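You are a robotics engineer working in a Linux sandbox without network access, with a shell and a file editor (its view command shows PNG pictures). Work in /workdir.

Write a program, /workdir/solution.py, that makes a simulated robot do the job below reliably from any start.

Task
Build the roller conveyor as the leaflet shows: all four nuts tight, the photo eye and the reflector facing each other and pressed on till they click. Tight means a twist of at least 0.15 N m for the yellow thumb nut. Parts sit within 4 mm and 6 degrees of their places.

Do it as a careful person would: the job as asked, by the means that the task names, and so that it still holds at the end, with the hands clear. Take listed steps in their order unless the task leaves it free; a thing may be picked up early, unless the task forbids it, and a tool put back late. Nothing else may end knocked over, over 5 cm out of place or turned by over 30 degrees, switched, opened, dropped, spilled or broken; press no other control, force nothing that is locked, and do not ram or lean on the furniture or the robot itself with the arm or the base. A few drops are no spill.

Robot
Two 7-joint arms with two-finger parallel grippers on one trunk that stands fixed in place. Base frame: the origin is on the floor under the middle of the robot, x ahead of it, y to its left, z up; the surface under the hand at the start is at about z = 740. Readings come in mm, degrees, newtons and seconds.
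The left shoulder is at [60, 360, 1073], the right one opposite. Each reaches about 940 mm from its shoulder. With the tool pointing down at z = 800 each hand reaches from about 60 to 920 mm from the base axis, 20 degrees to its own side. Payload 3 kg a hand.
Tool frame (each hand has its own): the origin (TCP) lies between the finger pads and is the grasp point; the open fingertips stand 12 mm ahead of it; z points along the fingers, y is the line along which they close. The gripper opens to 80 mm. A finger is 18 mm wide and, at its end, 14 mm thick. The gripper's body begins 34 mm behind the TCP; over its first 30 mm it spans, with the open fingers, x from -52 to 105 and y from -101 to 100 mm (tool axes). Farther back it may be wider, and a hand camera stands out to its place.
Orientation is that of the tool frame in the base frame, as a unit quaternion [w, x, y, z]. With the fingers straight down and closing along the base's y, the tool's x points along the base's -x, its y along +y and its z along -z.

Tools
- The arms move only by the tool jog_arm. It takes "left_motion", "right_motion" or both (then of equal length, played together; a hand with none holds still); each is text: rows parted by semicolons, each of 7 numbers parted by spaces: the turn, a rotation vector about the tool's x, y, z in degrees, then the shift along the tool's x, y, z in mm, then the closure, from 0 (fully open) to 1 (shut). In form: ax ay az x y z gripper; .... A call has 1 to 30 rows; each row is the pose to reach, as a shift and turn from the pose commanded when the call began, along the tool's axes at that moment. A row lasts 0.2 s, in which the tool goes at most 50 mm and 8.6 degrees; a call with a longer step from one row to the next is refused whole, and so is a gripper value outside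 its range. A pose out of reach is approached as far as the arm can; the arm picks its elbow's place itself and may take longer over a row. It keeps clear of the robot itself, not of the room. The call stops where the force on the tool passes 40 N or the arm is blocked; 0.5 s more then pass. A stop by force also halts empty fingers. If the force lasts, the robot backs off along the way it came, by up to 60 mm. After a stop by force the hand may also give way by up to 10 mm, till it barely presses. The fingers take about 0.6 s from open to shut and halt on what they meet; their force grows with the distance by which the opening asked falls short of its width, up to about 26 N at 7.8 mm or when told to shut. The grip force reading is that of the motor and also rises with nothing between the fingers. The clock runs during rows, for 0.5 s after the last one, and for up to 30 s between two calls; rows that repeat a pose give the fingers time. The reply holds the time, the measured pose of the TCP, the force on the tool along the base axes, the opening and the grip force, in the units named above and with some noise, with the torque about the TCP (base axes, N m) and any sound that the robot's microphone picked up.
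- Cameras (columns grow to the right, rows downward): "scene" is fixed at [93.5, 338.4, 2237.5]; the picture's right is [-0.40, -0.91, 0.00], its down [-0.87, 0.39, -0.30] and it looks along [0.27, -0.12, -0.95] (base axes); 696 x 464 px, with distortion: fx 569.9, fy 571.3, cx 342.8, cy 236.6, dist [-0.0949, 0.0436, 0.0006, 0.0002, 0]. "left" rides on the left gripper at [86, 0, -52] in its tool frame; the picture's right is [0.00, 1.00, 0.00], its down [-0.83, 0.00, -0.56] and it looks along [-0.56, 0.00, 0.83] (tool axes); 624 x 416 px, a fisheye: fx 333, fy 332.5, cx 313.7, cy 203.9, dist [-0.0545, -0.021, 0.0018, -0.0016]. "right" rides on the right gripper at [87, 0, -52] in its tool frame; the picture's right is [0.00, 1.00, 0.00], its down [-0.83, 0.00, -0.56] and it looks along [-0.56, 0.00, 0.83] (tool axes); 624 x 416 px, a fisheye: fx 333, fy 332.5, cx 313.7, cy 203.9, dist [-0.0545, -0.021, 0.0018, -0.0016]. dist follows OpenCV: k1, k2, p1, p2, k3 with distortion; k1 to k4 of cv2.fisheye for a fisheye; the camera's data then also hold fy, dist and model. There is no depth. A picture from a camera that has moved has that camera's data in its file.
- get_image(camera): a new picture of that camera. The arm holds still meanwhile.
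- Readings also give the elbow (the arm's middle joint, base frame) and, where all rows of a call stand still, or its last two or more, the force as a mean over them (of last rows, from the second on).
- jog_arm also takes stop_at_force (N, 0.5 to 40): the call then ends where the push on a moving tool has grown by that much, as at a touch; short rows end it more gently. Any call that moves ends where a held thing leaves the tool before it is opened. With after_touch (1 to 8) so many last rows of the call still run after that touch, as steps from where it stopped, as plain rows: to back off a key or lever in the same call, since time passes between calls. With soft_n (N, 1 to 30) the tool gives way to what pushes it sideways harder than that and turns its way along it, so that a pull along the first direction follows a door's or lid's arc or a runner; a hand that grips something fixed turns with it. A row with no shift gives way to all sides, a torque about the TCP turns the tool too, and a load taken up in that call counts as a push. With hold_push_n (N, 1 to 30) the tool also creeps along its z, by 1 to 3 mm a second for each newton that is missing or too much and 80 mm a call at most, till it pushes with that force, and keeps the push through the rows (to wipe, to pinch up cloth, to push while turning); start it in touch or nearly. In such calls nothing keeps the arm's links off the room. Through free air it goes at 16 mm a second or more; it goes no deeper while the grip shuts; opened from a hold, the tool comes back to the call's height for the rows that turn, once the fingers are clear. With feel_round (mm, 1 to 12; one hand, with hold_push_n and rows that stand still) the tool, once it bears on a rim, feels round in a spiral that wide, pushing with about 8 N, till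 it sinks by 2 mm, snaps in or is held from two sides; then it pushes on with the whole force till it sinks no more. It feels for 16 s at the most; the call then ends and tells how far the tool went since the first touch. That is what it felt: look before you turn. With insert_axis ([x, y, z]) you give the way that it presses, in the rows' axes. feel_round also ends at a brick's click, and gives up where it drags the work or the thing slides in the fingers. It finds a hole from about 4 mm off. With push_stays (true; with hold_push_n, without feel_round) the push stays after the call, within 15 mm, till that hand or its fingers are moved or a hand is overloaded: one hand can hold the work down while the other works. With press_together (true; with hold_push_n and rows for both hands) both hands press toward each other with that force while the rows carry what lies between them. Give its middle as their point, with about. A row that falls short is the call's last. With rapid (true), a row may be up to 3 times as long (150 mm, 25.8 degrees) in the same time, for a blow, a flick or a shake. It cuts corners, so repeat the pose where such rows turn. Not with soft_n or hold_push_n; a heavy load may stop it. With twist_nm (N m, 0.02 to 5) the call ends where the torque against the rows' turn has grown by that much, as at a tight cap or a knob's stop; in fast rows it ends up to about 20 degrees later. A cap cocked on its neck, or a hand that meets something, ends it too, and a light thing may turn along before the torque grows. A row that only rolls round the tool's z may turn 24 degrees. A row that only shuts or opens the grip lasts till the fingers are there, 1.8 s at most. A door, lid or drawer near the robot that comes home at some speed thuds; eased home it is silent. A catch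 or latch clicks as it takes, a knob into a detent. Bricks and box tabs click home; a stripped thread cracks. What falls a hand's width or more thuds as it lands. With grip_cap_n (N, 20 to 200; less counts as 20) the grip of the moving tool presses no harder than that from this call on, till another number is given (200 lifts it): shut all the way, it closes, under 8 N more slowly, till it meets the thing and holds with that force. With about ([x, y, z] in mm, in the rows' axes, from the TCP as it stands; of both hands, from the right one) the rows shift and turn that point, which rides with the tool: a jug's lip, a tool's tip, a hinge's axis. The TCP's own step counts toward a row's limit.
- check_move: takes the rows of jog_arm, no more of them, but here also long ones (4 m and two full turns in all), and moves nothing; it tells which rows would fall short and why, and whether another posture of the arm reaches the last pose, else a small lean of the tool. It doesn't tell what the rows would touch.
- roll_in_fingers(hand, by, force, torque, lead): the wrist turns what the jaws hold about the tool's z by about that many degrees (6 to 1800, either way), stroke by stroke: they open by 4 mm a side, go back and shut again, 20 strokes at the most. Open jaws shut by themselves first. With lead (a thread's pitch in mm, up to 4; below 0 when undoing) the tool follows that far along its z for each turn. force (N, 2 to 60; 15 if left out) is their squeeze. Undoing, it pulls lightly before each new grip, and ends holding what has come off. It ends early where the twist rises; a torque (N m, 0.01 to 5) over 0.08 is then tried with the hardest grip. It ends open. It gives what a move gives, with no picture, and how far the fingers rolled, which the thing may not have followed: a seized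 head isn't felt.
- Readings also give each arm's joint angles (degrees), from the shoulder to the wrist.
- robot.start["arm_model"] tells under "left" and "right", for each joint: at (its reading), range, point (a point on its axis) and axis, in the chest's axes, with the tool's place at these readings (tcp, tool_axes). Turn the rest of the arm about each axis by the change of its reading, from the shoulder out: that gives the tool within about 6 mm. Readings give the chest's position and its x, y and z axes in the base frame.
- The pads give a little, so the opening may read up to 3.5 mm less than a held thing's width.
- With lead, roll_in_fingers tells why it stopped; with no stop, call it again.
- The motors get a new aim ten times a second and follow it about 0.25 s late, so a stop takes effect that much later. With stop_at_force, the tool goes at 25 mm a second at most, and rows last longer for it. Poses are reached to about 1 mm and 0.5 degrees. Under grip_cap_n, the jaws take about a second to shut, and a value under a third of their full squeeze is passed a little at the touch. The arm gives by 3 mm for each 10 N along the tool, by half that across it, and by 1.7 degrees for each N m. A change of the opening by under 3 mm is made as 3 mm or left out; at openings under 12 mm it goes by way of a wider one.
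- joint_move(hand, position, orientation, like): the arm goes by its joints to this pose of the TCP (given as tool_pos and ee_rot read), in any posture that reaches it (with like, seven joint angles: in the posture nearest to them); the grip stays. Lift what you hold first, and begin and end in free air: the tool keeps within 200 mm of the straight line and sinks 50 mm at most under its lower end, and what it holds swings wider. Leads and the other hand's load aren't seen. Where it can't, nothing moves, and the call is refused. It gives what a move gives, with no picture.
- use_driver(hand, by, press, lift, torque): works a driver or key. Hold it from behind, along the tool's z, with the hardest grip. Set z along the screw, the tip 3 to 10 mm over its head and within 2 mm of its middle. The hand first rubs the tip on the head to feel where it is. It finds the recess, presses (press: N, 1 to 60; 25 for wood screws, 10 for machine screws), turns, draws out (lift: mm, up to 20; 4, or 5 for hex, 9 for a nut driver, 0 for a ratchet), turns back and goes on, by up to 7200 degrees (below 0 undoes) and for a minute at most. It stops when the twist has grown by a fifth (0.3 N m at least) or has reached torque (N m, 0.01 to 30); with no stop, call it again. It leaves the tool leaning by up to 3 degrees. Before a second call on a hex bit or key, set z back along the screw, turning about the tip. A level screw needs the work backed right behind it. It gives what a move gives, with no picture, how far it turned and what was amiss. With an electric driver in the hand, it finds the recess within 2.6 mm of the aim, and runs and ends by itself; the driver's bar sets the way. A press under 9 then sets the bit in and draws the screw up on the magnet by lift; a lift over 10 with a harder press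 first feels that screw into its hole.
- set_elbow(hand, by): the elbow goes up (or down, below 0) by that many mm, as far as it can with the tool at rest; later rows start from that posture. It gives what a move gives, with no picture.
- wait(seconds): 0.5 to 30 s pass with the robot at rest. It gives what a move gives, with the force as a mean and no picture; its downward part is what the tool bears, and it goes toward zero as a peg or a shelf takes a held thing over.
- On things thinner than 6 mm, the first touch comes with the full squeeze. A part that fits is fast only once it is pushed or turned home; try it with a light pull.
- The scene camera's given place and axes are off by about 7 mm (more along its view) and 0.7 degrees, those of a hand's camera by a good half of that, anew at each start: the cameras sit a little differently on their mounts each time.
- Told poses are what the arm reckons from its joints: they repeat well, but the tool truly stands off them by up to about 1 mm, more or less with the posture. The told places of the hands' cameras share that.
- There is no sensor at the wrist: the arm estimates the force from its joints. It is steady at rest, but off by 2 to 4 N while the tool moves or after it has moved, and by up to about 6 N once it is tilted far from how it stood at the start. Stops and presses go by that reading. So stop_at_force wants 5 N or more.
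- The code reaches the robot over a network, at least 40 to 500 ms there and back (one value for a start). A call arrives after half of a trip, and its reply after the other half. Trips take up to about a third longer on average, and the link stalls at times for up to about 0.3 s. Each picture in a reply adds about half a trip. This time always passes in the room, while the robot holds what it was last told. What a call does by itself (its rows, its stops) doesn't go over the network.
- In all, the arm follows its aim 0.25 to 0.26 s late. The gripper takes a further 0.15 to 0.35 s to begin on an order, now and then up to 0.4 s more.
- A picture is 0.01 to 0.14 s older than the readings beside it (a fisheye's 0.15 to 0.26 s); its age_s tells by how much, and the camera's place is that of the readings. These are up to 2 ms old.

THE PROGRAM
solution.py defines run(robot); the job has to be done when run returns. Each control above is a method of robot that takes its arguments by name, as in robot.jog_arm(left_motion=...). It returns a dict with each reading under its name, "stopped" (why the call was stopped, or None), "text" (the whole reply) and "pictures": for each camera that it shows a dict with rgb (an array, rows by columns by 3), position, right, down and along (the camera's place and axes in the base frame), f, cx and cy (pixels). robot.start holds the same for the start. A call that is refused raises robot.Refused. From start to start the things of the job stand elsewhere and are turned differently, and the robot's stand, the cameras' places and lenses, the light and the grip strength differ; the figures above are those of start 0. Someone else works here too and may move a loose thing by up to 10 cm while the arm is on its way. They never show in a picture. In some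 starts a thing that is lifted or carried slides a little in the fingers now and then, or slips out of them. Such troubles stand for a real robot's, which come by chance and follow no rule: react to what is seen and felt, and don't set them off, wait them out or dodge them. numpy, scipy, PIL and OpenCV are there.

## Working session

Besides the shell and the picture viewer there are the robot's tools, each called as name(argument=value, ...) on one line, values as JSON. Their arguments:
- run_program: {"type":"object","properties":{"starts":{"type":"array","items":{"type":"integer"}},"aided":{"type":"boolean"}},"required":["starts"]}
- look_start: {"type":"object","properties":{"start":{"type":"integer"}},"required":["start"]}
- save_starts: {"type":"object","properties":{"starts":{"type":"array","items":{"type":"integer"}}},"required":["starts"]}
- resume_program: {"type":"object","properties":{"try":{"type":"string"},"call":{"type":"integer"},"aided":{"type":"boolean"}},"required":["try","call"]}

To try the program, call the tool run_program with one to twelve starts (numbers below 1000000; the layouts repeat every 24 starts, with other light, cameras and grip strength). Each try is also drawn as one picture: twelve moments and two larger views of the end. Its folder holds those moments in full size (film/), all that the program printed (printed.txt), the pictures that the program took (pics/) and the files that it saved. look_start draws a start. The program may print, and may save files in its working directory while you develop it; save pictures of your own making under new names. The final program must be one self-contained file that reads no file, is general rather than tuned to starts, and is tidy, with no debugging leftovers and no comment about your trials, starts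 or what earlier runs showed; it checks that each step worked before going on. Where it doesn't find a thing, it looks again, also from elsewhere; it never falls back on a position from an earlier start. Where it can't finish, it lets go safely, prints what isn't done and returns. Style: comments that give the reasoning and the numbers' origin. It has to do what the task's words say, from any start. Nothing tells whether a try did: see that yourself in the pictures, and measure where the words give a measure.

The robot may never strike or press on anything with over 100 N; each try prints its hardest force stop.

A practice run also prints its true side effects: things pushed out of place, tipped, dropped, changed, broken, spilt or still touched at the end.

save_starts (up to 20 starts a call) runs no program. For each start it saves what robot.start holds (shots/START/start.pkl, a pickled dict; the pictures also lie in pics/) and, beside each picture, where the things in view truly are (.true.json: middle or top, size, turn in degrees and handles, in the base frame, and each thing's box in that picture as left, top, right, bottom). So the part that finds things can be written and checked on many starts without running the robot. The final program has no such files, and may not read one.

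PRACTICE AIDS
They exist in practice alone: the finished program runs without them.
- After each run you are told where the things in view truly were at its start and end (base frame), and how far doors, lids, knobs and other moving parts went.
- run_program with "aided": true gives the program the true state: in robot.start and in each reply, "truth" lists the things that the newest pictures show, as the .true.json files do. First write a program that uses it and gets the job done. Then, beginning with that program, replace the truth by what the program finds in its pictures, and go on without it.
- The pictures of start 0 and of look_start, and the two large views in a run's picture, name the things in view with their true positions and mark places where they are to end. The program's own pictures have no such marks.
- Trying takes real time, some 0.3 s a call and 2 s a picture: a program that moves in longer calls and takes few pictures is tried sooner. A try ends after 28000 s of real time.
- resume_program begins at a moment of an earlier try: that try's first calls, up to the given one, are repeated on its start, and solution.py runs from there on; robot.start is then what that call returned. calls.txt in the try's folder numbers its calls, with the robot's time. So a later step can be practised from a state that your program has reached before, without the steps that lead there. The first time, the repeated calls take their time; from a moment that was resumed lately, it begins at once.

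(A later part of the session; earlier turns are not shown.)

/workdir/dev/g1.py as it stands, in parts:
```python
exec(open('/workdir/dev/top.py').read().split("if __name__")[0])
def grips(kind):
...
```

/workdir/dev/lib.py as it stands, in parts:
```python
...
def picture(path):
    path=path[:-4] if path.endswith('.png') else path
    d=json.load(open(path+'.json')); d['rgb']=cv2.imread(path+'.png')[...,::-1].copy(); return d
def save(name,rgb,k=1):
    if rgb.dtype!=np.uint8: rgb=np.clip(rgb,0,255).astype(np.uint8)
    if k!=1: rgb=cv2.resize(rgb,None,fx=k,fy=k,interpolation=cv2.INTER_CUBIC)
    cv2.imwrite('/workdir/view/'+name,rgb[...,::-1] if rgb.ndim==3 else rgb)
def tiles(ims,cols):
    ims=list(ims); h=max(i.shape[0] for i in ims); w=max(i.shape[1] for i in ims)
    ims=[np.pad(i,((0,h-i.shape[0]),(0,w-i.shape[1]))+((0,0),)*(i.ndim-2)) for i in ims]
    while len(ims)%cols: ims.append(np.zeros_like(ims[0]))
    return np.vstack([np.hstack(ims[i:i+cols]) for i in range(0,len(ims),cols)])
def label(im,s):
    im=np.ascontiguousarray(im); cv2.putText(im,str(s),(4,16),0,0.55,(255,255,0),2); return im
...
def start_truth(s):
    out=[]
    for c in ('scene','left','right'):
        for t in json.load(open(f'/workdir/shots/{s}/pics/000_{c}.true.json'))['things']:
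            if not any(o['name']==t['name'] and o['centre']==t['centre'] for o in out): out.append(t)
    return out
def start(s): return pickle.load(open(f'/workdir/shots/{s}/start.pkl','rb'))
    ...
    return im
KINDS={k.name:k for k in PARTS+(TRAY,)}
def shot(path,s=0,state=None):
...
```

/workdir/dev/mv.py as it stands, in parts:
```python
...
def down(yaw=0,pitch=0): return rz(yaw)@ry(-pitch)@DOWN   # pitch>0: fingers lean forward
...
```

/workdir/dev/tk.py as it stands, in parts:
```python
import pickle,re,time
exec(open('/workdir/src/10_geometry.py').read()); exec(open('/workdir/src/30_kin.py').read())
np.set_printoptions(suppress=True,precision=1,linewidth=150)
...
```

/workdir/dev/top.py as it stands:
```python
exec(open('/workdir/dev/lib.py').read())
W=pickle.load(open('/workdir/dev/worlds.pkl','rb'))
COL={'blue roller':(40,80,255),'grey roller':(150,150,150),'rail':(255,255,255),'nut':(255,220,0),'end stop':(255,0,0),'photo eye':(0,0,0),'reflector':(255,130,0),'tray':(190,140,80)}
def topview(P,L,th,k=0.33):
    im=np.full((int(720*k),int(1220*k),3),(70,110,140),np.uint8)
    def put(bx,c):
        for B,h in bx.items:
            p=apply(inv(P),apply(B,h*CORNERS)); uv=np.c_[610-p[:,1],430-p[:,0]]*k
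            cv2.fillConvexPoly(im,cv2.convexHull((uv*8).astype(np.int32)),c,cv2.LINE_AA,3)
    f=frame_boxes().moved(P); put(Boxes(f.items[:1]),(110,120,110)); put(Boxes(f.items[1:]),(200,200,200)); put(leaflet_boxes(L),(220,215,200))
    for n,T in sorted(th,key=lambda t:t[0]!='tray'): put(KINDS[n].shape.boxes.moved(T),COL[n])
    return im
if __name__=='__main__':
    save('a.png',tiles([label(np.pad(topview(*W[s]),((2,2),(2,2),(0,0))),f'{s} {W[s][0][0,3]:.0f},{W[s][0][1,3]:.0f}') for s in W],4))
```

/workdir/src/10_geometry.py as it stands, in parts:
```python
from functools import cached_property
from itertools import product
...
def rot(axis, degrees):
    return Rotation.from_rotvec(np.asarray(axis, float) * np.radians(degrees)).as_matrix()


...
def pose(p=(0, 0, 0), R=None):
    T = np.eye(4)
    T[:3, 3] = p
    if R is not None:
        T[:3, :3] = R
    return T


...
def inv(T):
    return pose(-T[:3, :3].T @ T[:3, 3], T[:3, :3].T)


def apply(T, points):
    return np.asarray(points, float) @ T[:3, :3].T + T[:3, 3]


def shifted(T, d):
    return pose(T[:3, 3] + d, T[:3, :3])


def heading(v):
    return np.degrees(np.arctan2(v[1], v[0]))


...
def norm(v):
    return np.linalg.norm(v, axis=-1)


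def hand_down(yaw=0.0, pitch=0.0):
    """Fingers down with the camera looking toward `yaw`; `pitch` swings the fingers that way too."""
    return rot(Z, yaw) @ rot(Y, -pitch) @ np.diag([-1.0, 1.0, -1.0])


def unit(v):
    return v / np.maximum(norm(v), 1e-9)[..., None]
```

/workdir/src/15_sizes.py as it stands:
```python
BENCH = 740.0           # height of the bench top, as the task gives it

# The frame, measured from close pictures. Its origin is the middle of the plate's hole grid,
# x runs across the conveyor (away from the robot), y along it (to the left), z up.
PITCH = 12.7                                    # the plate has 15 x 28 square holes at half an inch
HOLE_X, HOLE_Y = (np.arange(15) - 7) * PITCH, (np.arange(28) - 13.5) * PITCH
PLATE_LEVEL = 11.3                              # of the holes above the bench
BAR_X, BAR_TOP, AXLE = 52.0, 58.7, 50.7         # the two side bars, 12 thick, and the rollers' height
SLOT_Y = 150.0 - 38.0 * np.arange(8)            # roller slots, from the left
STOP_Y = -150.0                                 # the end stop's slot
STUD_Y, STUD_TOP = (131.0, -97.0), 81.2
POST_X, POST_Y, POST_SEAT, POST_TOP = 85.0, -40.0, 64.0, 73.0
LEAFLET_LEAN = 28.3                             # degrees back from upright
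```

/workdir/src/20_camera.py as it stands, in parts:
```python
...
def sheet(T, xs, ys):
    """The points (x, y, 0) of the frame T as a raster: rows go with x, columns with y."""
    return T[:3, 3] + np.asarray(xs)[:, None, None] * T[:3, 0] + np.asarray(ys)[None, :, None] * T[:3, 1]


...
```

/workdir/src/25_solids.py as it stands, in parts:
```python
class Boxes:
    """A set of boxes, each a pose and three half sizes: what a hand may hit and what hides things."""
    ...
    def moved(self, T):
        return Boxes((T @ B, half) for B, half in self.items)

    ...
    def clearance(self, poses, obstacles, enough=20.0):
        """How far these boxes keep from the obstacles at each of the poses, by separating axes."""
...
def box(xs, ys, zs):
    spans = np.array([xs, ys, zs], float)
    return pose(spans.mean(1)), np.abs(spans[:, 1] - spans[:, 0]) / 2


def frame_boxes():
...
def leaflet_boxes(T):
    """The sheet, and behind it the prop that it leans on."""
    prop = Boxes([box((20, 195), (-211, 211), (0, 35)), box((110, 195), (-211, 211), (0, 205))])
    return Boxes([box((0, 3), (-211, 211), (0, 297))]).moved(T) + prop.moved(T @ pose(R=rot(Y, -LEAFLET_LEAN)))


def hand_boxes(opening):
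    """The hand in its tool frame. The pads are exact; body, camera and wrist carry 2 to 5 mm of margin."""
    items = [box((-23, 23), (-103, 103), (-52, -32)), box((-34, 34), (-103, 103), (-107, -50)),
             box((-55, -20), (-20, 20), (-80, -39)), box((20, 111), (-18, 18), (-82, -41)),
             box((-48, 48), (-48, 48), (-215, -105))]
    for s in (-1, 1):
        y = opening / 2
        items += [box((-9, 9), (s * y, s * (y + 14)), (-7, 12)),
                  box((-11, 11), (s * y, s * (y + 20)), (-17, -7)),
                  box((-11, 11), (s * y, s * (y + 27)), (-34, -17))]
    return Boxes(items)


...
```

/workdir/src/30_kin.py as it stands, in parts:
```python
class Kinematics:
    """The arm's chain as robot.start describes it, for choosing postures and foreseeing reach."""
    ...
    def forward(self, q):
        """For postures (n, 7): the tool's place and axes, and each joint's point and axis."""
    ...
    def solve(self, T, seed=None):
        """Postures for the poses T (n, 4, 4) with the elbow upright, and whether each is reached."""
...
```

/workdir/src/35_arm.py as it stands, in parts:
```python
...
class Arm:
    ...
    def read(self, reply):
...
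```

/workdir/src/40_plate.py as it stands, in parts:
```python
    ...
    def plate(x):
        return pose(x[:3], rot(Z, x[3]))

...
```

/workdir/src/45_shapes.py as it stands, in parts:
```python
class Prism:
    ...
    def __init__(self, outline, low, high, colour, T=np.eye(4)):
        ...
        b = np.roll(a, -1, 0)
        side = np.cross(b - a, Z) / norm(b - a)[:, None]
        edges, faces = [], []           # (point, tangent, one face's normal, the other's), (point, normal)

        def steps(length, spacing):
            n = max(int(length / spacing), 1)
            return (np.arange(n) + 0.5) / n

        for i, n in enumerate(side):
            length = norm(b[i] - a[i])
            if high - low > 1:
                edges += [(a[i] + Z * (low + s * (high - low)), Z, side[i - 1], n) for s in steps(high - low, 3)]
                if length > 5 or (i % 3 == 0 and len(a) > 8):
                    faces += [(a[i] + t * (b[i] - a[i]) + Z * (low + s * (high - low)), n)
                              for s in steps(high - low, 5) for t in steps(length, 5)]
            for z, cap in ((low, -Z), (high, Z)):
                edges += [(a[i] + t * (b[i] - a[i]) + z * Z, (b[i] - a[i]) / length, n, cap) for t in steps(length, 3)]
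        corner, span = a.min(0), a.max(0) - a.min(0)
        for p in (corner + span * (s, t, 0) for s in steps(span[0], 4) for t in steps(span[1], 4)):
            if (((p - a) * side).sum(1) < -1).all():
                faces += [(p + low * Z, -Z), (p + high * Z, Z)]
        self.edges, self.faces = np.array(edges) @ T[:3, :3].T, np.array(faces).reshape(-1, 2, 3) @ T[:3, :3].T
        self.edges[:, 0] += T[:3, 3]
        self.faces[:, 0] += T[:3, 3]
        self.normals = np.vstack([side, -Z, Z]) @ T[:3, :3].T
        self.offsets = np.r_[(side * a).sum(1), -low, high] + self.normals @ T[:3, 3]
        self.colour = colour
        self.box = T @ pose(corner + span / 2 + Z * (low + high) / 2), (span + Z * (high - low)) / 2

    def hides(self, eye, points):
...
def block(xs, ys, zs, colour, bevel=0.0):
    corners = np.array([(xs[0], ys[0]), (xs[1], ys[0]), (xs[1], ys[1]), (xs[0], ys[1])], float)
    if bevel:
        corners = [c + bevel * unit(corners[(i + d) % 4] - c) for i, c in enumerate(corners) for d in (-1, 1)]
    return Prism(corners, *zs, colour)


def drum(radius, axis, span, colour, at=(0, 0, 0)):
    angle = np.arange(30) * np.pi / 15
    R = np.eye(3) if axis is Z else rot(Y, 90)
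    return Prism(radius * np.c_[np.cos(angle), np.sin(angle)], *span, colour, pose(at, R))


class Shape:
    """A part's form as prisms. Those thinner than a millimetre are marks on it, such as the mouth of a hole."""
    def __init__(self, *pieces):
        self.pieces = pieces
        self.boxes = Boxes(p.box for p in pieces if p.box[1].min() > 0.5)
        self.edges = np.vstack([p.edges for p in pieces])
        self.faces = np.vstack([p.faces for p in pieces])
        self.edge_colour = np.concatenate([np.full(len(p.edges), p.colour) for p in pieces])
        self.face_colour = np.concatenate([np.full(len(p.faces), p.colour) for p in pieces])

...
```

View /workdir/view/a.png

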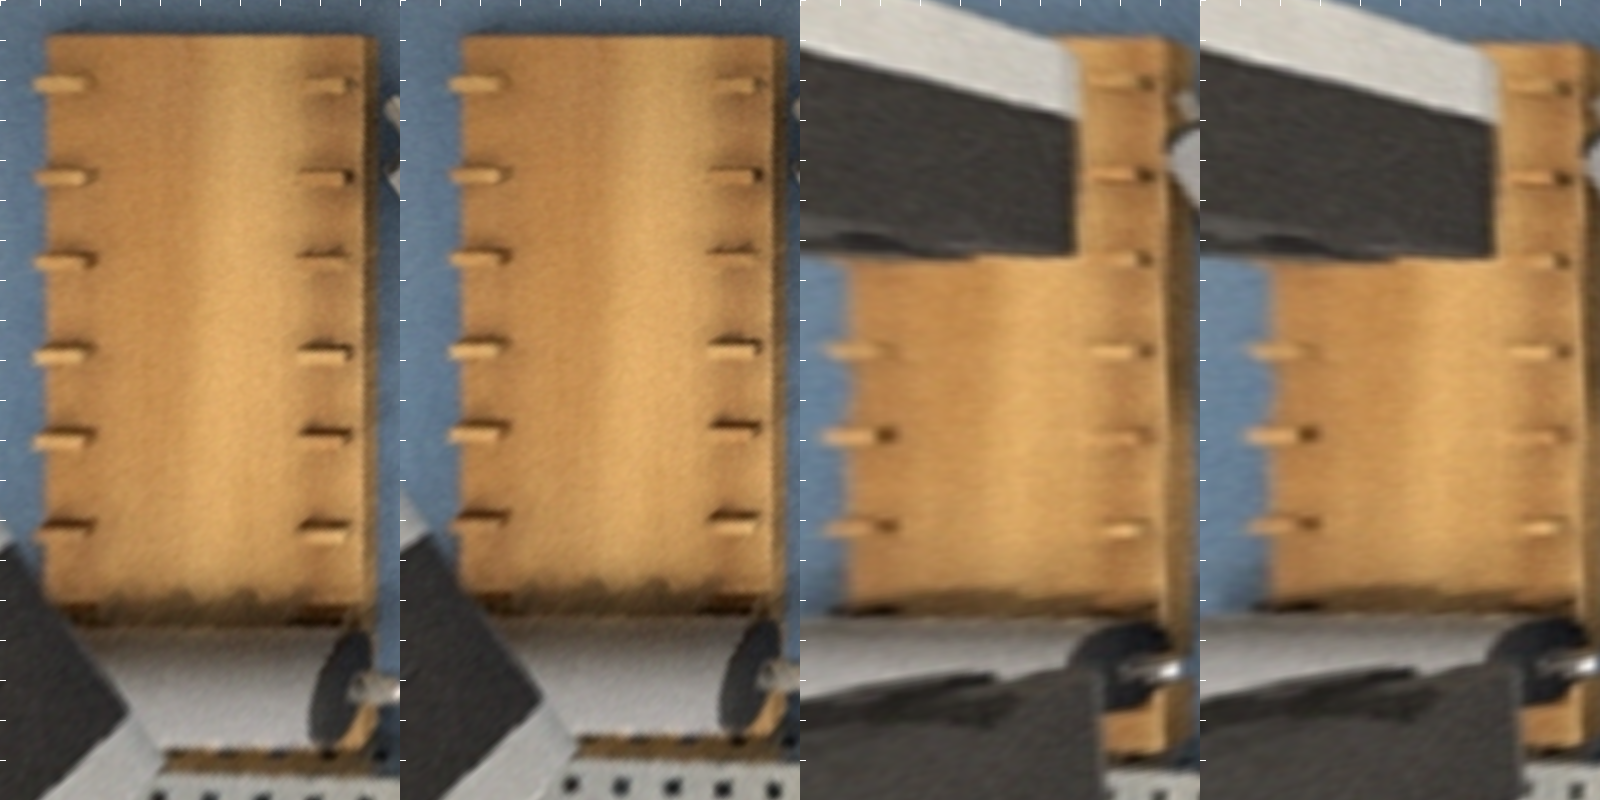

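```bash
cd /workdir; python - <<'EOF'
import re
def sub(path,old,new,count=1):
    s=open(path).read(); assert old in s,(path,old); open(path,'w').write(s.replace(old,new,count))
p='src/45_shapes.py'
sub(p,'''        for i, n in enumerate(side):
            length = norm(b[i] - a[i])
''','''        marks = np.diff(np.r_[0, np.cumsum(norm(b - a))] // 3)      # about one edge point in 3 mm all round
        for i, n in enumerate(side):
            length = norm(b[i] - a[i])
''')
sub(p,'''            for z, cap in ((low, -Z), (high, Z)):
''','''            for z, cap in ((low, -Z), (high, Z)) if marks[i] or high - low < 1 else ():
''')
sub(p,'''        self.box = T @ pose(corner + span / 2 + Z * (low + high) / 2), (span + Z * (high - low)) / 2
''','''        middle, half = T @ pose(corner + span / 2 + Z * (low + high) / 2), (span + Z * (high - low)) / 2
        # Two crossed boxes cover a thick drum more closely than one.
        cuts = [(1, 0.71, 1), (0.71, 1, 1)] if len(a) > 8 and half[0] > 9 and half[2] > 2 else [(1, 1, 1)]
        self.boxes = Boxes((middle, half * cut) for cut in cuts if half.min() > 0.5)
''')
sub(p,'''        self.boxes = Boxes(p.box for p in pieces if p.box[1].min() > 0.5)
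''','''        self.boxes = sum((p.boxes for p in pieces), Boxes())
''')
sub('src/25_solids.py','''                  box((-11, 11), (s * y, s * (y + 20)), (-17, -7)),
                  box((-11, 11), (s * y, s * (y + 27)), (-34, -17))]
''','''                  box((-11, 11), (s * y, s * (y + 18)), (-13, -7)),
                  box((-11, 11), (s * y, s * (y + 27)), (-34, -13))]
''')
sub('src/10_geometry.py','''def unit(v):''','''def lean(T):
    """How many degrees the fingers of a hand pose (or of many) are off straight down."""
    return np.degrees(np.arccos(np.clip(-T[..., 2, 2], -1, 1)))


def level_frame(T):
    """Upright axes at a thing, with x along whichever of its own axes lies flattest."""
    return pose(T[:3, 3], rot(Z, heading(T[:3, 0] if abs(T[2, 0]) < 0.8 else T[:3, 2])))


def unit(v):''')
EOF
cat > src/50_parts.py <<'EOF'
CORNERS = np.array(list(product((-1, 1), repeat=3)))
UPRIGHT = np.eye(3)


class Kind:
    """A sort of part.

    rests: the turns in which it can lie; twins: the turns that leave it looking the same;
    bulk: the half sizes of its body without pins or tabs; grips: (the hand's pose in the part's
    frame, the width between the pads, a cost, whether the part can be mounted in this grip);
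    rise: how far over its seat it is clear of the frame; push: the force that seats it."""

    def __init__(self, name, count, colour, shape, rests, twins=(UPRIGHT,), bulk=(), grips=(), rise=0.0, push=0.0):
        self.name, self.count, self.colour, self.shape, self.rests = name, count, colour, shape, rests
        self.twins = np.array([pose(R=R) for R in twins])
        self.bulk, self.rise, self.push = np.array(bulk, float), rise, push
        self.grips, self.widths, self.costs, self.mounts = (np.array([grip[i] for grip in grips]) for i in range(4))
        self.corners = np.vstack([apply(B, half * CORNERS) for B, half in shape.boxes.items])

    def lying(self, R, x=0.0, y=0.0, level=BENCH):
        return pose((x, y, level - (self.corners @ R[2]).min()), R)


PITCHES = (0, -15, 15, -30, 30, -45, 45)
END_FOR_END = (UPRIGHT, rot(Z, 180))


def roller(name, count, colour):
    ends = [drum(radius, X, sorted((s * a, s * b)), tint)
            for s in (-1, 1) for radius, a, b, tint in ((10.4, 40, 43, BLACK), (3, 43, 56.5, ANY))]
    # With the TCP 5 mm over the axle the fingers just pass between two rollers in their slots.
    grips = [(pose((x, 0, z), hand_down(0, pitch)), 22, (x / 35) ** 2 + (z - 5) / 4, True)
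             for x in (0, -14, 14, -28, 28) for z in (5, 7) for pitch in PITCHES]
    return Kind(name, count, colour, Shape(drum(11, X, (-40, 40), colour), *ends), [UPRIGHT],
                [rot(X, roll) @ R for roll in (0, -8, 8, -15, 15) for R in END_FOR_END], (43, 11, 11), grips, 17, 6)


def sensor(name, colour, shape, face, thickness):
    """The sensors lie on their sides and stand on the posts, so the hand takes them at a slant."""
    def around(centre, R, width, cost, mounts):
        return [(pose(centre, R @ rot(Y, pitch)) @ pose((0, 0, -6.5)), width, cost, mounts) for pitch in range(0, 360, 15)]

    grips = []
    for R in END_FOR_END:
        for z, cost in ((4.5, 0), (9, 0.4)):
            grips += around((face, 0, z), R @ rot(Z, 90), thickness, cost, True)
            grips += around((0, 0, z), R, 24, cost, True)
    for R in (rot(X, 90), rot(X, -90)):
        grips += around((0, 0, 0), R, 42, 0.5, False)
    rests = [rot(Y, 90) @ rot(Z, turn) for turn in (90, -90, 0, 180)] + [UPRIGHT, rot(X, 180)]
    return Kind(name, 1, colour, shape, rests, bulk=(12 + 2 * face, 12, 21), grips=grips, rise=15, push=15)


# The parts as measured in close pictures. Long ones lie along their x; the two sensors stand along
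# their z and look along their x.
BLUE_ROLLER, GREY_ROLLER = roller("blue roller", 2, BLUE), roller("grey roller", 6, GREY)
RAIL = Kind(
    "guide rail", 2, WHITE,
    Shape(block((-148, 148), (-7, 7), (-8, 8), WHITE),
          *(drum(3.7, Z, (z - 0.1, z + 0.1), ANY, (x, 0, 0)) for x in (-114, 114) for z in (-8, 8))),
    [UPRIGHT, rot(X, 90)], END_FOR_END, (148, 7, 8),
    # Held off its middle toward the camera, the rail shows its near hole in the picture.
    [(pose((x, 0, 9), hand_down(0, pitch)), 14, ((x + 30) / 35) ** 2, x < 0 and abs(pitch) < 20)
     for x in (-38, -54, -70, 0) for pitch in PITCHES], 28, 8)
NUT = Kind(
    "thumb nut", 4, YELLOW,
    Shape(drum(12.3, Z, (-3.5, 8), YELLOW), drum(7, Z, (-8, -3.5), ANY), drum(3.1, Z, (8, 8.1), ANY)),
    [UPRIGHT, rot(X, 180), rot(Y, 90)], [rot(Z, yaw) for yaw in range(0, 360, 10)], (12.3, 12.3, 8),
    [(pose((0, 0, z), hand_down(0, pitch)), 24.6, (z - 7) / 4, pitch == 0) for z in (7, 9.5) for pitch in PITCHES], 13, 5)
STOP = Kind(
    "end stop", 1, RED,
    Shape(block((-45, 45), (-10, 10), (-23.7, 23.7), RED),
          *(block(xs, (-4, 4), (-12.9, 3.4), RED) for xs in ((-58, -45), (45, 58)))),
    [UPRIGHT, rot(X, 90), rot(X, 180)], END_FOR_END, (45, 10, 23.7),
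    [(pose((x, 0, 17), hand_down(0, pitch)), 20, (x / 20) ** 2, abs(x) < 20 and abs(pitch) < 20)
     for x in (0, -16, 16, -32, 32) for pitch in PITCHES], 18, 15)
EYE = sensor("photo eye", BLACK, Shape(
    block((-11.8, 11.8), (-12, 12), (-21, 20.6), BLACK, 1.2), drum(9, X, (11.8, 16), RED, (0, 0, 7))), 2.1, 27.8)
REFLECTOR = sensor("reflector", ORANGE, Shape(
    block((-11.8, 11.8), (-12, 12), (-21, -11), ORANGE, 1.2), block((-6.6, 6.8), (-12, 12), (-11, 21), ORANGE),
    block((6.8, 7.1), (-10, 10), (-7.5, 19), GREY)), 0.2, 13.7)
TRAY = Kind("tray", 2, WOOD, Shape(block((-90, 90), (-39, 39), (-4, 4), WOOD)), [UPRIGHT])
TRAY_PEGS = Boxes(box((-80, 80), ys, (4, 9)) for ys in ((-37, -25), (25, 37)))
ROLLERS, SENSORS = (BLUE_ROLLER, GREY_ROLLER), (REFLECTOR, EYE)
PARTS = (RAIL, STOP, REFLECTOR, NUT, BLUE_ROLLER, GREY_ROLLER, EYE)


class Thing:
    def __init__(self, kind, T):
        self.kind, self.T = kind, T
        self.misses = 0         # failed tries to take it; each asks for more room at the next

    def boxes(self):
        return (self.kind.shape.boxes + (TRAY_PEGS if self.kind is TRAY else Boxes())).moved(self.T)


def all_boxes(things):
    return sum((thing.boxes() for thing in things), Boxes())


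def leaflet_steps(blue_slots, reflector_side):
    """Steps 2 to 7 of the leaflet: for each sort of part its seats in the frame, in working order."""
    # Each grey roller goes next to one that is in, so that few have to pass between two neighbours.
    grey_slots = sorted(set(range(8)) - set(blue_slots), key=lambda i: min(abs(i - j) for j in blue_slots))
    middle = np.mean(STUD_Y)

    def post(side):
        return [pose((side * POST_X, POST_Y, POST_SEAT + 21), rot(Z, 90 + 90 * side))]

    return [(BLUE_ROLLER, [pose((0, SLOT_Y[i], AXLE)) for i in blue_slots]),
            (GREY_ROLLER, [pose((0, SLOT_Y[i], AXLE)) for i in grey_slots]),
            (RAIL, [pose((x, middle, BAR_TOP + 8), rot(Z, 90)) for x in (BAR_X, -BAR_X)]),
            (NUT, [pose((x, y, BAR_TOP + 24)) for x in (BAR_X, -BAR_X) for y in STUD_Y]),
            (STOP, [pose((0, STOP_Y, STOP_SEAT + 23.7))]),
            (REFLECTOR, post(reflector_side)), (EYE, post(-reflector_side))]
EOF
sed -i 's/^STOP_Y = -150.0 .*/STOP_Y, STOP_SEAT = -150.0, 36.6                # the end stop'"'"'s slot, and its underside when seated/; s/85.0, -40.0, 64.0, 73.0/85.0, -40.0, 64.7, 73.0/' src/15_sizes.py
python - <<'EOF'
exec(open('/workdir/dev/lib.py').read())
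st=start(0); k=Kinematics(st['arm_model']['left'],pose(st['chest position'],np.array(st['chest axes']).T))
rng=np.random.default_rng(0)
for n in (1,30,150,700):
    T=np.array([pose((rng.uniform(350,800),rng.uniform(-200,500),760),hand_down(rng.uniform(-180,180),rng.uniform(-45,45))) for _ in range(n)])
    t=time.time(); q,ok=k.solve(T); print(n,time.time()-t,ok.mean())
kr=Kinematics(st['arm_model']['right'],pose(st['chest position'],np.array(st['chest axes']).T)); print(kr.low,kr.high,kr.axis,kr.sense)
print([len(k.grips) for k in PARTS])
EOF
```

```text
1 0.011004209518432617 1.0
30 0.01569509506225586 0.8666666666666667
150 0.030574798583984375 0.84
700 0.11585640907287598 0.8557142857142858
[-164.  -99. -164.    6. -164.  -33. -209.] [164.  99. 164. 174. 164. 179. 119.] [[ 0.    0.    1.  ]
 [-0.46  0.89  0.  ]
 [-0.   -0.    1.  ]
 [-0.57  0.82 -0.  ]
 [ 0.77  0.53 -0.36]
 [-0.57  0.82  0.  ]
 [ 0.    0.   -1.  ]] 1.0
[28, 35, 240, 14, 70, 70, 240]
```

```bash
cd /workdir; python - <<'EOF'
def sub(path,old,new,count=1):
    s=open(path).read(); assert old in s,(path,old); open(path,'w').write(s.replace(old,new,count))
sub('src/10_geometry.py','from functools','from collections import namedtuple\nfrom functools')
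s=open('src/30_kin.py').read()
s+='''
    def strain(self, q):
        """A cost for postures near a limit or with a twisted wrist, where the robot swings the elbow far out."""
        slack = np.minimum(q - self.low - 22 * (np.arange(7) == 3), self.high - q)
        return ((np.maximum(30 - slack, 0) / 20) ** 2).sum(1) + (q[:, 2] / 25) ** 2 + (q[:, 4] / 60) ** 2

    def gap(self, q, obstacles):
        """How far the forearm and the wrist, as balls of 65 mm radius, keep from the obstacles."""
        p, R, points, _ = self.forward(q)
        forearm = points[:, 3, None] + np.linspace(0, 1, 6)[:, None] * (points[:, 4] - points[:, 3])[:, None]
        return obstacles.gap(np.concatenate([forearm, (p - 215 * R[..., 2])[:, None]], 1)).min(1) - 65
'''
open('src/30_kin.py','w').write(s)
EOF
cat > src/60_planner.py <<'EOF'
PARK = {"left": pose((380, 420, 1100), hand_down(0, -10)), "right": pose((380, -370, 1100), hand_down(0, -10))}
GROUND = Boxes([box((-2000, 2000), (-2000, 2000), (BENCH - 200, BENCH))])
FINGER_PLAY = 6.0       # the least by which the fingers open wider than a part that they come down on


class Site:
    """What is known of the bench and the things on it."""

    def __init__(self):
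        self.plate = self.bench = None
        self.loose, self.mounted = [], []
        # Until they are found, the frame counts as a layer all over the bench and the leaflet as its far part.
        self.frame = Boxes([box((0, 1200), (-900, 900), (BENCH, 860))])
        self.tall = Boxes([box((700, 1200), (-900, 900), (BENCH, 1005))])

    def obstacles(self, *but):
        return self.frame + self.tall + all_boxes(t for t in self.loose + self.mounted if t not in but)

    def around(self, arm):
        """What an arm's links may meet: the tall things, and the other arm where it waits."""
        other = PARK["right" if arm.side == "left" else "left"]
        return self.tall + Boxes([box((-330, 115), (-110, 110), (-15, 330))]).moved(pose(other[:3, 3]))

    def on_bench(self, points, margin):
        T, half = self.bench
        return (np.abs(apply(inv(T), points))[..., :2] < half[:2] - margin).all(-1)

    def missing(self):
        return {kind: kind.count - sum(t.kind is kind for t in self.loose + self.mounted) for kind in (TRAY,) + PARTS}


Carry = namedtuple("Carry", "cost thing arm width take target")     # take: the hand's pose; target: the part's
Push = namedtuple("Push", "cost thing arm start stroke")


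class Planner:
    """Chooses grips and pushes. Everything stands on the bench, so a free pose is free from above too."""

    def __init__(self, site, arms):
        self.site, self.arms = site, arms

    def effort(self, arm, poses):
        """A cost for the arm's posture at each pose; infinite where it doesn't reach or has no room."""
        costs = np.full(len(poses), np.inf)
        near = np.flatnonzero(norm(poses[:, :3, 3] - 207 * poses[:, :3, 2] - arm.kin.shoulder) < 830)
        if len(near):
            q, reached = arm.kin.solve(poses[near])
            costs[near] = np.where(reached & (arm.kin.gap(q, self.site.around(arm)) > 10), arm.kin.strain(q), np.inf)
        return costs

    def holds(self, kind, T, obstacles, usable=True, least=1.5, seated=False):
        """For each arm and each of the kind's grips: the cost of holding a part at the pose T, and the hand's pose."""
        H = T @ kind.twins[:, None] @ kind.grips
        cost = np.where((lean(H) < 62) & usable, kind.costs + (lean(H) / 45) ** 2, np.inf)
        own = kind.shape.boxes.moved(T) + GROUND
        for width in set(kind.widths):
            mine = np.isfinite(cost) & (kind.widths == width)
            # The seats leave little room by design, but there the hand's place is known best.
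            hand = hand_boxes(width + (2 if seated else FINGER_PLAY))
            room = hand.clearance(H[mine], obstacles, 8.0)
            free = room > (0.5 if seated else least)
            free[free] = hand.clearance(H[mine][free], own, 2.0) > (0.5 if seated else 1.4)
            cost[mine] += np.where(free, (0.5 if seated else 3) * (1 - room / 8) ** 2, np.inf)
        some, grips, result = np.isfinite(cost), np.arange(len(kind.grips)), {}
        for arm in self.arms:
            total = cost.copy()
            total[some] += self.effort(arm, H[some])
            result[arm] = total.min(0), H[total.argmin(0), grips]
        return result

    def seat_holds(self, kind, seat):
        return self.holds(kind, self.site.plate @ seat, self.site.obstacles(), kind.mounts, seated=True)

    def takes(self, thing, T, obstacles):
        return self.holds(thing.kind, T, obstacles, least=1.5 + min(thing.misses, 4))

    def link(self, thing, takes, puts):
        """The cheapest way to take a thing and put it down with one arm in one grip, or None."""
        ways = [((takes[arm][0] + puts[arm][0] - thing.kind.costs), arm) for arm in self.arms]
        costs, arm = min(ways, key=lambda way: way[0].min())
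        k = costs.argmin()
        if not np.isfinite(costs[k]):
            return None
        take, put = takes[arm][1][k], puts[arm][1][k]
        return Carry(costs[k] + thing.misses, thing, arm, thing.kind.widths[k], take, put @ inv(take) @ thing.T)

    def worth(self, thing, T, obstacles, seat):
        """The cost of mounting a thing from the pose T, with 5 more if it needs a change of grip on the way."""
        takes = self.takes(thing, T, obstacles)
        direct = self.link(thing, takes, seat)
        return min(direct.cost if direct else np.inf, 5 + min(costs.min() for costs, _ in takes.values()))

    def set_aside(self, thing, seat=None, away_from=None):
        """Carries a thing to a free spot: one from which it can be mounted, or one out of another's way."""
        kind, site, obstacles = thing.kind, self.site, self.site.obstacles(thing)
        takes = self.takes(thing, thing.T, obstacles)
        usable = np.isfinite(np.minimum(*(costs for costs, _ in takes.values())))
        if not usable.any():
            return None
        spots = sheet(pose((*site.plate[:2, 3], BENCH + 5), site.plate[:3, :3]),
                      np.arange(-300, 301, 15.0), np.arange(-510, 511, 15.0)).reshape(-1, 3)
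        spots = spots[site.on_bench(spots, 45) & (away_from.boxes().gap(spots) > 150 if away_from else True)]
        room = obstacles.gap(spots)
        # Open ground is best, and near the frame both arms reach.
        merit = np.where(room > 32, np.minimum(room, 75) / 25 - norm(spots - site.plate[:3, 3]) / 200, -np.inf)
        rests = kind.rests[:2] + [UPRIGHT] if kind in SENSORS else kind.rests[:1]
        yaws = range(0, 30 if kind is NUT else 360 if kind in SENSORS else 180, 30)
        best = None
        for tried in range(14):
            if not np.isfinite(merit.max()) or (best and best.cost < 4 + tried):
                break
            spot = spots[merit.argmax()]
            merit[norm(spots - spot) < 60] = -np.inf
            for rest, yaw in product(rests, yaws):
                T = kind.lying(site.plate[:3, :3] @ rot(Z, yaw) @ rest, *spot[:2])
                if kind.shape.boxes.clearance(T[None], obstacles)[0] < 15 or not site.on_bench(apply(T, kind.corners), 25).all():
                    continue
                carry = self.link(thing, takes, self.holds(kind, T, obstacles, usable, 4.0))
                if not carry or (best and carry.cost > best.cost):
                    continue
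                onward = self.link(thing, self.holds(kind, T, obstacles, least=5.0), seat) if seat else None
                if onward or not seat:
                    carry = carry._replace(cost=carry.cost + (onward.cost if onward else 0))
                    best = carry if not best or carry.cost < best.cost else best
        return best

    def nudging_poses(self, kind, T, D):
        """Poses of the shut hand 3 mm behind a part, to push it along the x of the level frame D, with costs."""
        half = np.abs(D[:3, :3].T @ T[:3, :3]) @ kind.bulk if kind is not NUT else kind.bulk
        pads = np.array([(x, y, z) for x in (-9, 9) for y in (-14, 14) for z in np.arange(-7, 12.1, 0.5)])
        slants = [(0, 0)] + [pair for a in (-40, -30, -20, -10, 10, 20, 30, 40) for pair in ((a, 0), (0, a))]
        poses, costs = [], []
        for yaw, (a, b), depth in product(range(0, 360, 90), slants, (3.3, 6.5, 9.2, 12, 18, 32)):
            R = rot(X, a) @ rot(Y, b) @ hand_down(yaw)
            points = pads @ R.T
            up = half[2] - depth - points[:, 2].min()
            low = points[points[:, 2] + up < half[2] - 1]
            front = low[low[:, 0] > low[:, 0].max() - 1]
            # Pushed higher up than it is long, a part tips; pushed at one point, it turns.
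            if 2 * half[2] - depth < 2 * half[0] and np.ptp(front[:, 1]) > 10:
                ahead = points[points[:, 2] + up < half[2], 0].max()
                poses.append(D @ pose((-half[0] - 3 - ahead, -(front[:, 1].min() + front[:, 1].max()) / 2, up), R))
                costs.append((a / 25) ** 2 + (b / 40) ** 2 + 4 / depth)
        return np.array(poses).reshape(-1, 4, 4), np.array(costs)

    def pushes(self, thing, T, obstacles):
        """For each side of a part at the pose T, the pushes that are free, from the shortest to the longest."""
        kind, hand, least = thing.kind, hand_boxes(0), 1.0 + 0.5 * min(thing.misses, 3)
        lengths = np.array([12, 24, 36, 50, 65, 80, 100, 120, 145, 170, 200.0])
        own = kind.shape.boxes.moved(T) + GROUND
        for yaw in range(0, 360, 45 if kind is NUT else 90):
            D = level_frame(T) @ pose(R=rot(Z, yaw))
            way = D[:3, 0]
            # The part may graze things on its way, as it may do already where it lies.
            places = np.array([shifted(T, length * way) for length in np.r_[0, lengths]])
            room = kind.shape.boxes.clearance(places, obstacles, 1.0)
            free = (room[1:] > min(room[0], 0) - 2.5) & [self.site.on_bench(apply(P, kind.corners), 20).all() for P in places[1:]]
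            starts, costs = self.nudging_poses(kind, T, D)
            good = (hand.clearance(shifted_all(starts, 3 * way), own, 1.0) > -0.5) & (hand.clearance(starts, own + obstacles, 2.6) > least)
            order = np.flatnonzero(good)[np.argsort(costs[good])][:24]
            starts, costs = starts[order], costs[order]
            room = hand.clearance(starts, obstacles, 6.0)
            efforts = np.array([self.effort(arm, starts) for arm in self.arms])
            side = []
            for length in lengths[:np.cumprod(free).sum()]:
                ends = shifted_all(starts, (length + 3) * way)
                room = np.minimum(room, hand.clearance(ends, obstacles, 6.0))
                efforts = np.maximum(efforts, [self.effort(arm, ends) for arm in self.arms])
                total = np.where(room > least, costs + efforts + 2 * (1 - room / 6) ** 2 + length / 80, np.inf)
                if not np.isfinite(total).any():
                    break
                a, k = np.unravel_index(total.argmin(), total.shape)
                side.append(Push(total[a, k] + thing.misses, thing, self.arms[a], starts[k], (length + 3) * way))
            yield side

    def free_by_pushing(self, thing, T, obstacles, seat, depth=1):
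        """The first of at most `depth` pushes after which the thing can be gripped, or None."""
        options = []
        for side in self.pushes(thing, T, obstacles):
            for push in side if depth == 1 else side[::-2]:
                there = shifted(T, push.stroke - 3 * unit(push.stroke))
                if depth == 1:
                    rest = self.worth(thing, there, obstacles, seat)
                else:
                    rest = (self.free_by_pushing(thing, there, obstacles, seat, depth - 1) or [np.inf])[0]
                options.append(push._replace(cost=push.cost + rest))
                if rest < 2:
                    break
        return cheapest(options)

    def next_move(self, things, seat_pose):
        """What to do next to get one of the things into the seat, and whether that move mounts it."""
        site = self.site
        seat = self.seat_holds(things[0].kind, seat_pose)
        direct = cheapest(self.link(t, self.takes(t, t.T, site.obstacles(t)), seat) for t in things)
        if direct and direct.cost < 7:
            return direct, True
        move = cheapest(self.set_aside(t, seat) for t in things)
        if not move or move.cost > 9:
            move = cheapest([move] + [self.free_by_pushing(t, t.T, site.obstacles(t), seat) for t in things])
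        if direct and (not move or direct.cost < move.cost + 3):
            return direct, True
        return move or self.make_room(things, seat), False

    def make_room(self, things, seat):
        """A move for things that can be neither gripped nor pushed free as they lie."""
        site = self.site
        pairs = [(thing.boxes().clearance(np.eye(4)[None], other.boxes(), 200.0)[0], thing, other)
                 for thing in things for other in site.loose if other is not thing and other.kind is not TRAY]
        pairs = [pair[1:] for pair in sorted(pairs, key=lambda pair: pair[0]) if pair[0] < 130]
        for thing, other in pairs:
            rest = site.obstacles(thing, other)
            if np.isfinite(self.worth(thing, thing.T, rest, seat)) or self.free_by_pushing(thing, thing.T, rest, seat):
                move = self.set_aside(other, away_from=thing)
                if move:
                    return move
        move = cheapest(self.free_by_pushing(t, t.T, site.obstacles(t), seat, 2) for t in things)
        for thing, other in pairs:
            move = move or self.set_aside(other, away_from=thing)
        for _, other in pairs:
            move = move or self.free_by_pushing(other, other.T, site.obstacles(other), self.holds(other.kind, other.T, Boxes()))
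        return move


def cheapest(moves):
    return min((move for move in moves if move and np.isfinite(move.cost)), key=lambda move: move.cost, default=None)


def shifted_all(poses, d):
    return pose(d) @ poses
EOF
cat > dev/p1.py <<'EOF'
exec(open('/workdir/dev/top.py').read().split("if __name__")[0])
class FakeRobot:
    def __init__(s,n): s.start=start(n)
def make(s):
    P,L,th=W[s]; site=Site(); site.plate=P; site.frame=frame_boxes().moved(P)
    site.bench=(P@pose((73.5,2,-11.3)),np.array([348.5,600,0]))
    site.tall=leaflet_boxes(L)+Boxes([box((422,500),(-700,700),(-20,1200)),box((-900,500),(-700,-598),(-20,1200)),box((-275,500),(602,700),(-20,250))]).moved(P)
    th=[Thing(KINDS[{'rail':'guide rail','nut':'thumb nut'}.get(n,n)],T) for n,T in th]
    site.loose=[t for t in th if t.kind in (TRAY,REFLECTOR)]
    tr=start_truth(s)
    for t in tr:
        k=[k for k in PARTS if k.name in t['name']][0]
        if k is REFLECTOR: continue
        near=[x for x in th if x.kind is k and norm(x.T[:2,3]-t['centre'][:2])<9]
        if k in ROLLERS and t['centre'][2] in (751,759): site.loose.append(Thing(k,pose(t['centre'],rot(Z,heading(near[0].T[:3,0]) if near else t['yaw']+90))))
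        elif near: near[0].T[:2,3]=t['centre'][:2]; site.loose.append(near[0])
    for x in th:
        if x.kind is not TRAY and site.missing()[x.kind]>0 and all(norm(x.T[:2,3]-y.T[:2,3])>15 for y in site.loose if y.kind is not TRAY) and site.frame.gap(x.T[:3,3]-8*Z)>2: site.loose.append(x)
    return site,[Arm(FakeRobot(s),side) for side in ('left','right')]
if __name__=='__main__':
  for s in (map(int,sys.argv[1:]) if len(sys.argv)>1 else W):
    site,arms=make(s); pl=Planner(site,arms); out=[]; t0=time.time()
    for kind,seats in leaflet_steps([5,7],1):
        for seat in seats:
            for k in range(8):
                things=[t for t in site.loose if t.kind is kind]
                if not things: out.append('-'); break
                m,final=pl.next_move(things,seat)
                at=lambda T: '(%.0f,%.0f)'%tuple(apply(inv(site.plate),T[:3,3])[:2])
                if m is None: out.append('FAIL '+kind.name+at(things[0].T)); break
                tag=m.thing.kind.name.replace(' roller','').split()[-1]
                if final:
                    out.append(f'{m.arm.side[0]}{m.cost:.0f}'); site.loose.remove(m.thing); site.mounted.append(Thing(kind,m.target)); break
                if isinstance(m,Push):
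                    out.append(f'[push {tag}{at(m.thing.T)} {norm(m.stroke):.0f}@{heading(m.stroke):.0f} l{lean(m.start):.0f} c{m.cost:.0f}]'); m.thing.T=shifted(m.thing.T,m.stroke-3*unit(m.stroke))
                else:
                    out.append(f'[move {tag}{at(m.thing.T)}>{at(m.target)} c{m.cost:.0f}]'); m.thing.T=m.target
    print(s,'%.0fs'%(time.time()-t0),' '.join(out),flush=True)
EOF
export OMP_NUM_THREADS=1 OPENBLAS_NUM_THREADS=1; timeout 500 python dev/p1.py 0 1 2 3 4 5
```

```text
0 90s r0 l1 l0 r0 l1 l1 l1 [push grey(32,-205) 83@1 l0 c7] [push grey(112,-203) 15@91 l0 c5] [push grey(111,-191) 15@-89 l10 c6] [push grey(112,-203) 15@91 l0 c5] [push grey(111,-191) 15@-89 l10 c6] [push grey(112,-203) 15@91 l0 c5] [push grey(111,-191) 15@-89 l10 c6] [push grey(112,-203) 15@91 l0 c5] r0 [push rail(-129,7) 53@178 l20 c3] l0 r0 r0 l0 l0 l0 r5 r5
1 14s r0 [push blue(-7,-192) 123@-179 l10 c4] l1 r0 l0 l0 l0 r0 [push stop(121,-101) 68@-95 l10 c3] FAIL grey roller(113,104) r1 [push rail(-125,6) 53@176 l20 c3] l0 l0 r0 r0 l0 r2 r5 r7
2 108s r0 r0 r0 r0 l0 r1 [push grey(208,373) 15@-20 l10 c6] [push grey(24,-191) 83@-0 l10 c8] [push grey(104,-191) 27@-90 l10 c6] [push grey(104,-215) 15@90 l0 c6] [push grey(104,-203) 15@90 l0 c6] [push grey(104,-191) 27@-90 l10 c6] [push grey(104,-215) 15@90 l0 c6] [push grey(104,-203) 15@90 l0 c6] r0 l0 [push rail(-115,-31) 27@85 l0 c6] [push rail(-113,-7) 68@175 l30 c6] l0 l0 r0 l0 l0 r0 r4 [move eye(-55,-405)>(-180,-0) c5] r5
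3 83s l1 r1 l0 r0 r0 l1 r2 [push grey(71,194) 39@-5 l10 c7] [push grey(107,191) 27@85 l10 c6] [push grey(109,215) 15@-95 l0 c6] [push grey(108,203) 15@-95 l0 c6] [push grey(107,191) 27@85 l10 c6] [push grey(109,215) 15@-95 l0 c6] [push grey(108,203) 15@-95 l0 c6] [push grey(107,191) 27@85 l10 c6] r1 [push rail(-118,-11) 53@180 l30 c6] l0 r0 r0 r0 l0 l0 [move reflector(-163,-193)>(-180,0) c4] r4 [push eye(74,-196) 27@4 l20 c11] [push eye(98,-194) 53@-86 l30 c8] [move eye(102,-244)>(-180,-60) c5] l4
4 113s r0 r0 l0 r0 l1 l1 l2 [push grey(55,247) 53@0 l0 c6] [push grey(105,247) 15@90 l0 c6] [push grey(105,259) 15@90 l0 c6] [push grey(105,271) 15@90 l0 c6] [push grey(105,283) 15@0 l10 c6] [push grey(117,283) 15@90 l0 c5] [push grey(117,295) 15@90 l0 c5] [push grey(117,307) 15@90 l0 c5] r0 [push rail(-140,2) 39@178 l10 c2] l0 r0 r0 l1 [move nut(-45,199)>(-180,-75) c5] l0 l0 [move reflector(171,-213)>(-180,-0) c4] r4 -
5 32s r1 [push blue(29,422) 27@90 l0 c1] l0 l0 r0 r0 l1 [push grey(23,192) 68@0 l10 c4] l1 [move rail(-172,-195)>(165,-315) c1] [move eye(-119,-131)>(-165,-0) c4] [move rail(-233,3)>(-225,-75) c0] [move rail(-225,-75)>(-225,-75) c0] [move rail(-225,-75)>(-225,-75) c0] [move rail(-225,-75)>(-225,-75) c0] [move rail(-225,-75)>(-225,-75) c0] [move rail(-225,-75)>(-225,-75) c0] l0 r0 r0 r0 r0 r0 r1 r5 r5
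```

```bash
cd /workdir; cat > dev/p2.py <<'EOF'
exec(open('/workdir/dev/p1.py').read().split("if __name__")[0])
site,arms=make(0); pl=Planner(site,arms)
t=[t for t in site.loose if t.kind is GREY_ROLLER and norm(apply(inv(site.plate),t.T[:3,3])[:2]-(32,-205))<10][0]
seat=pl.seat_holds(GREY_ROLLER,pose((0,150,AXLE)))
print([seat[a][0].min() for a in arms])
print([pl.takes(t,t.T,site.obstacles(t))[a][0].min() for a in arms])
t.T=shifted(t.T,80*X)
print([pl.takes(t,t.T,site.obstacles(t))[a][0].min() for a in arms])
t0=time.time(); m=pl.set_aside(t,seat); print(m and (m.cost,m.target[:3,3]),time.time()-t0)
ims=[]
for s in (0,1,2,3,4,5):
    site,arms=make(s); P,L,_=W[s]
    ims.append(label(topview(P,L,[({'guide rail':'rail','thumb nut':'nut'}.get(t.kind.name,t.kind.name),t.T) for t in site.loose],0.62),s))
save('a.png',tiles(ims,2))
EOF
python - <<'EOF'
s=open('/workdir/dev/lib.py').read()
s=s.replace("KINDS={k.name:k for k in PARTS+(TRAY,)}","KINDS={k.name:k for k in PARTS+(TRAY,)}; KINDS.update(rail=RAIL,nut=NUT)")
open('/workdir/dev/lib.py','w').write(s)
EOF
python dev/p2.py
```

```text
Traceback (most recent call last):
  File "/workdir/dev/p2.py", line 1, in <module>
    exec(open('/workdir/dev/p1.py').read().split("if __name__")[0])
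    ~~~~^^^^^^^^^^^^^^^^^^^^^^^^^^^^^^^^^^^^^^^^^^^^^^^^^^^^^^^^^^^
  File "<string>", line 1
    exec(open('/workdir/dev/top.py').read().split("
                                                  ^
SyntaxError: unterminated string literal (detected at line 1)
```

View /workdir/view/a.png

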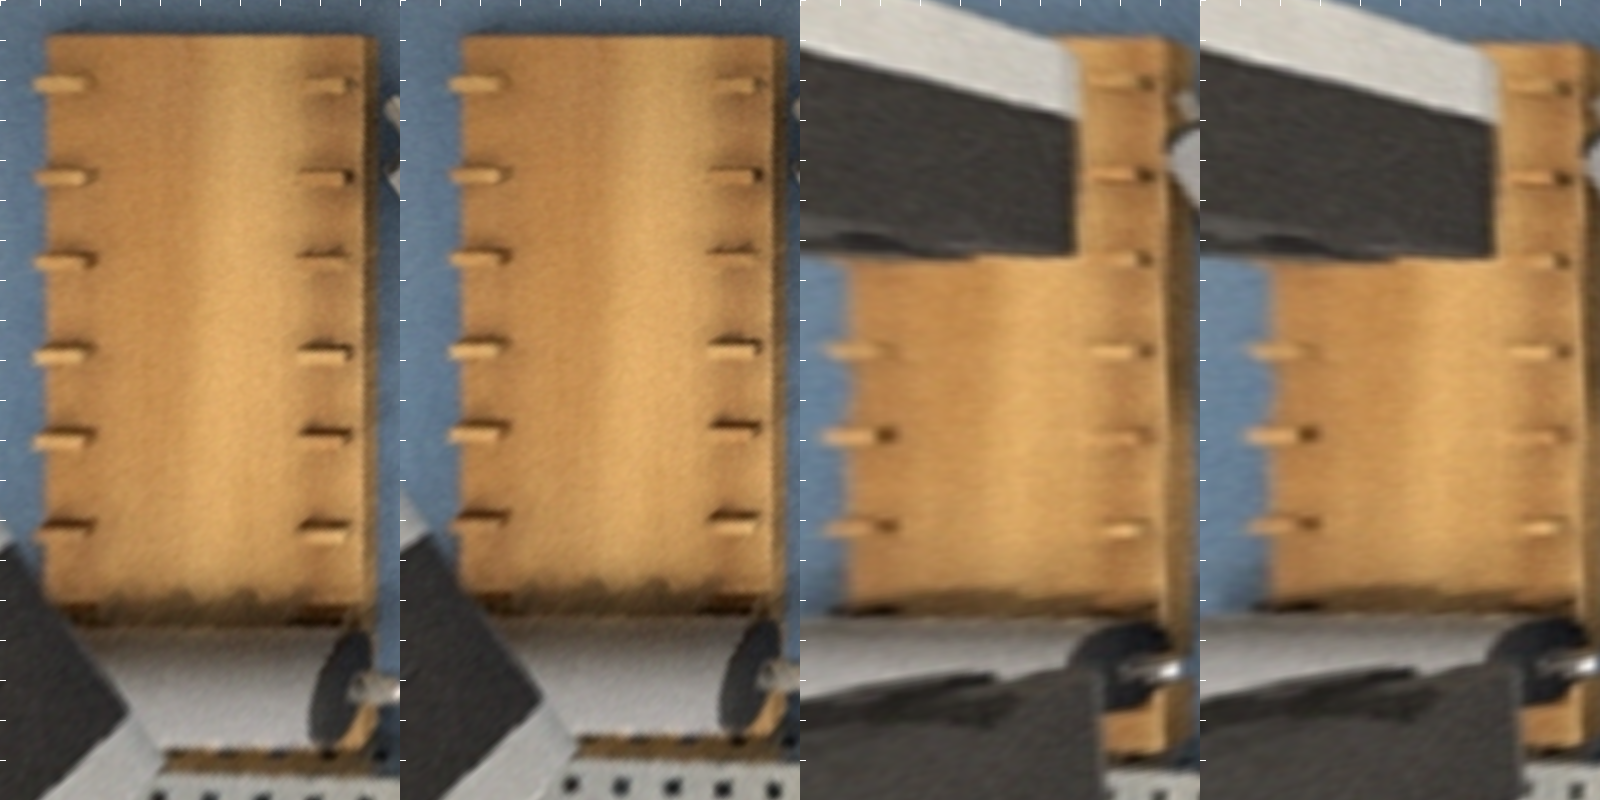

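```bash
cd /workdir; sed -i 's/^if __name__==.__main__.:/#MAIN\nif 1:/' dev/top.py dev/p1.py; sed -i "1s/.*/exec(open('\/workdir\/dev\/top.py').read().rsplit('#MAIN',1)[0])/" dev/p1.py; sed -i "1s/.*/exec(open('\/workdir\/dev\/p1.py').read().rsplit('#MAIN',1)[0])/" dev/p2.py; python dev/p2.py
```

```text
[np.float64(6.658807223530207e-10), np.float64(7.418381255003041e-09)]
[np.float64(2.4432402377606093), np.float64(2.531913191280502)]
[np.float64(0.25225181785622125), np.float64(0.08319368313889637)]
(np.float64(0.08319370670945006), array([ 745.3, -140.4,  751. ])) 0.6984586715698242
```

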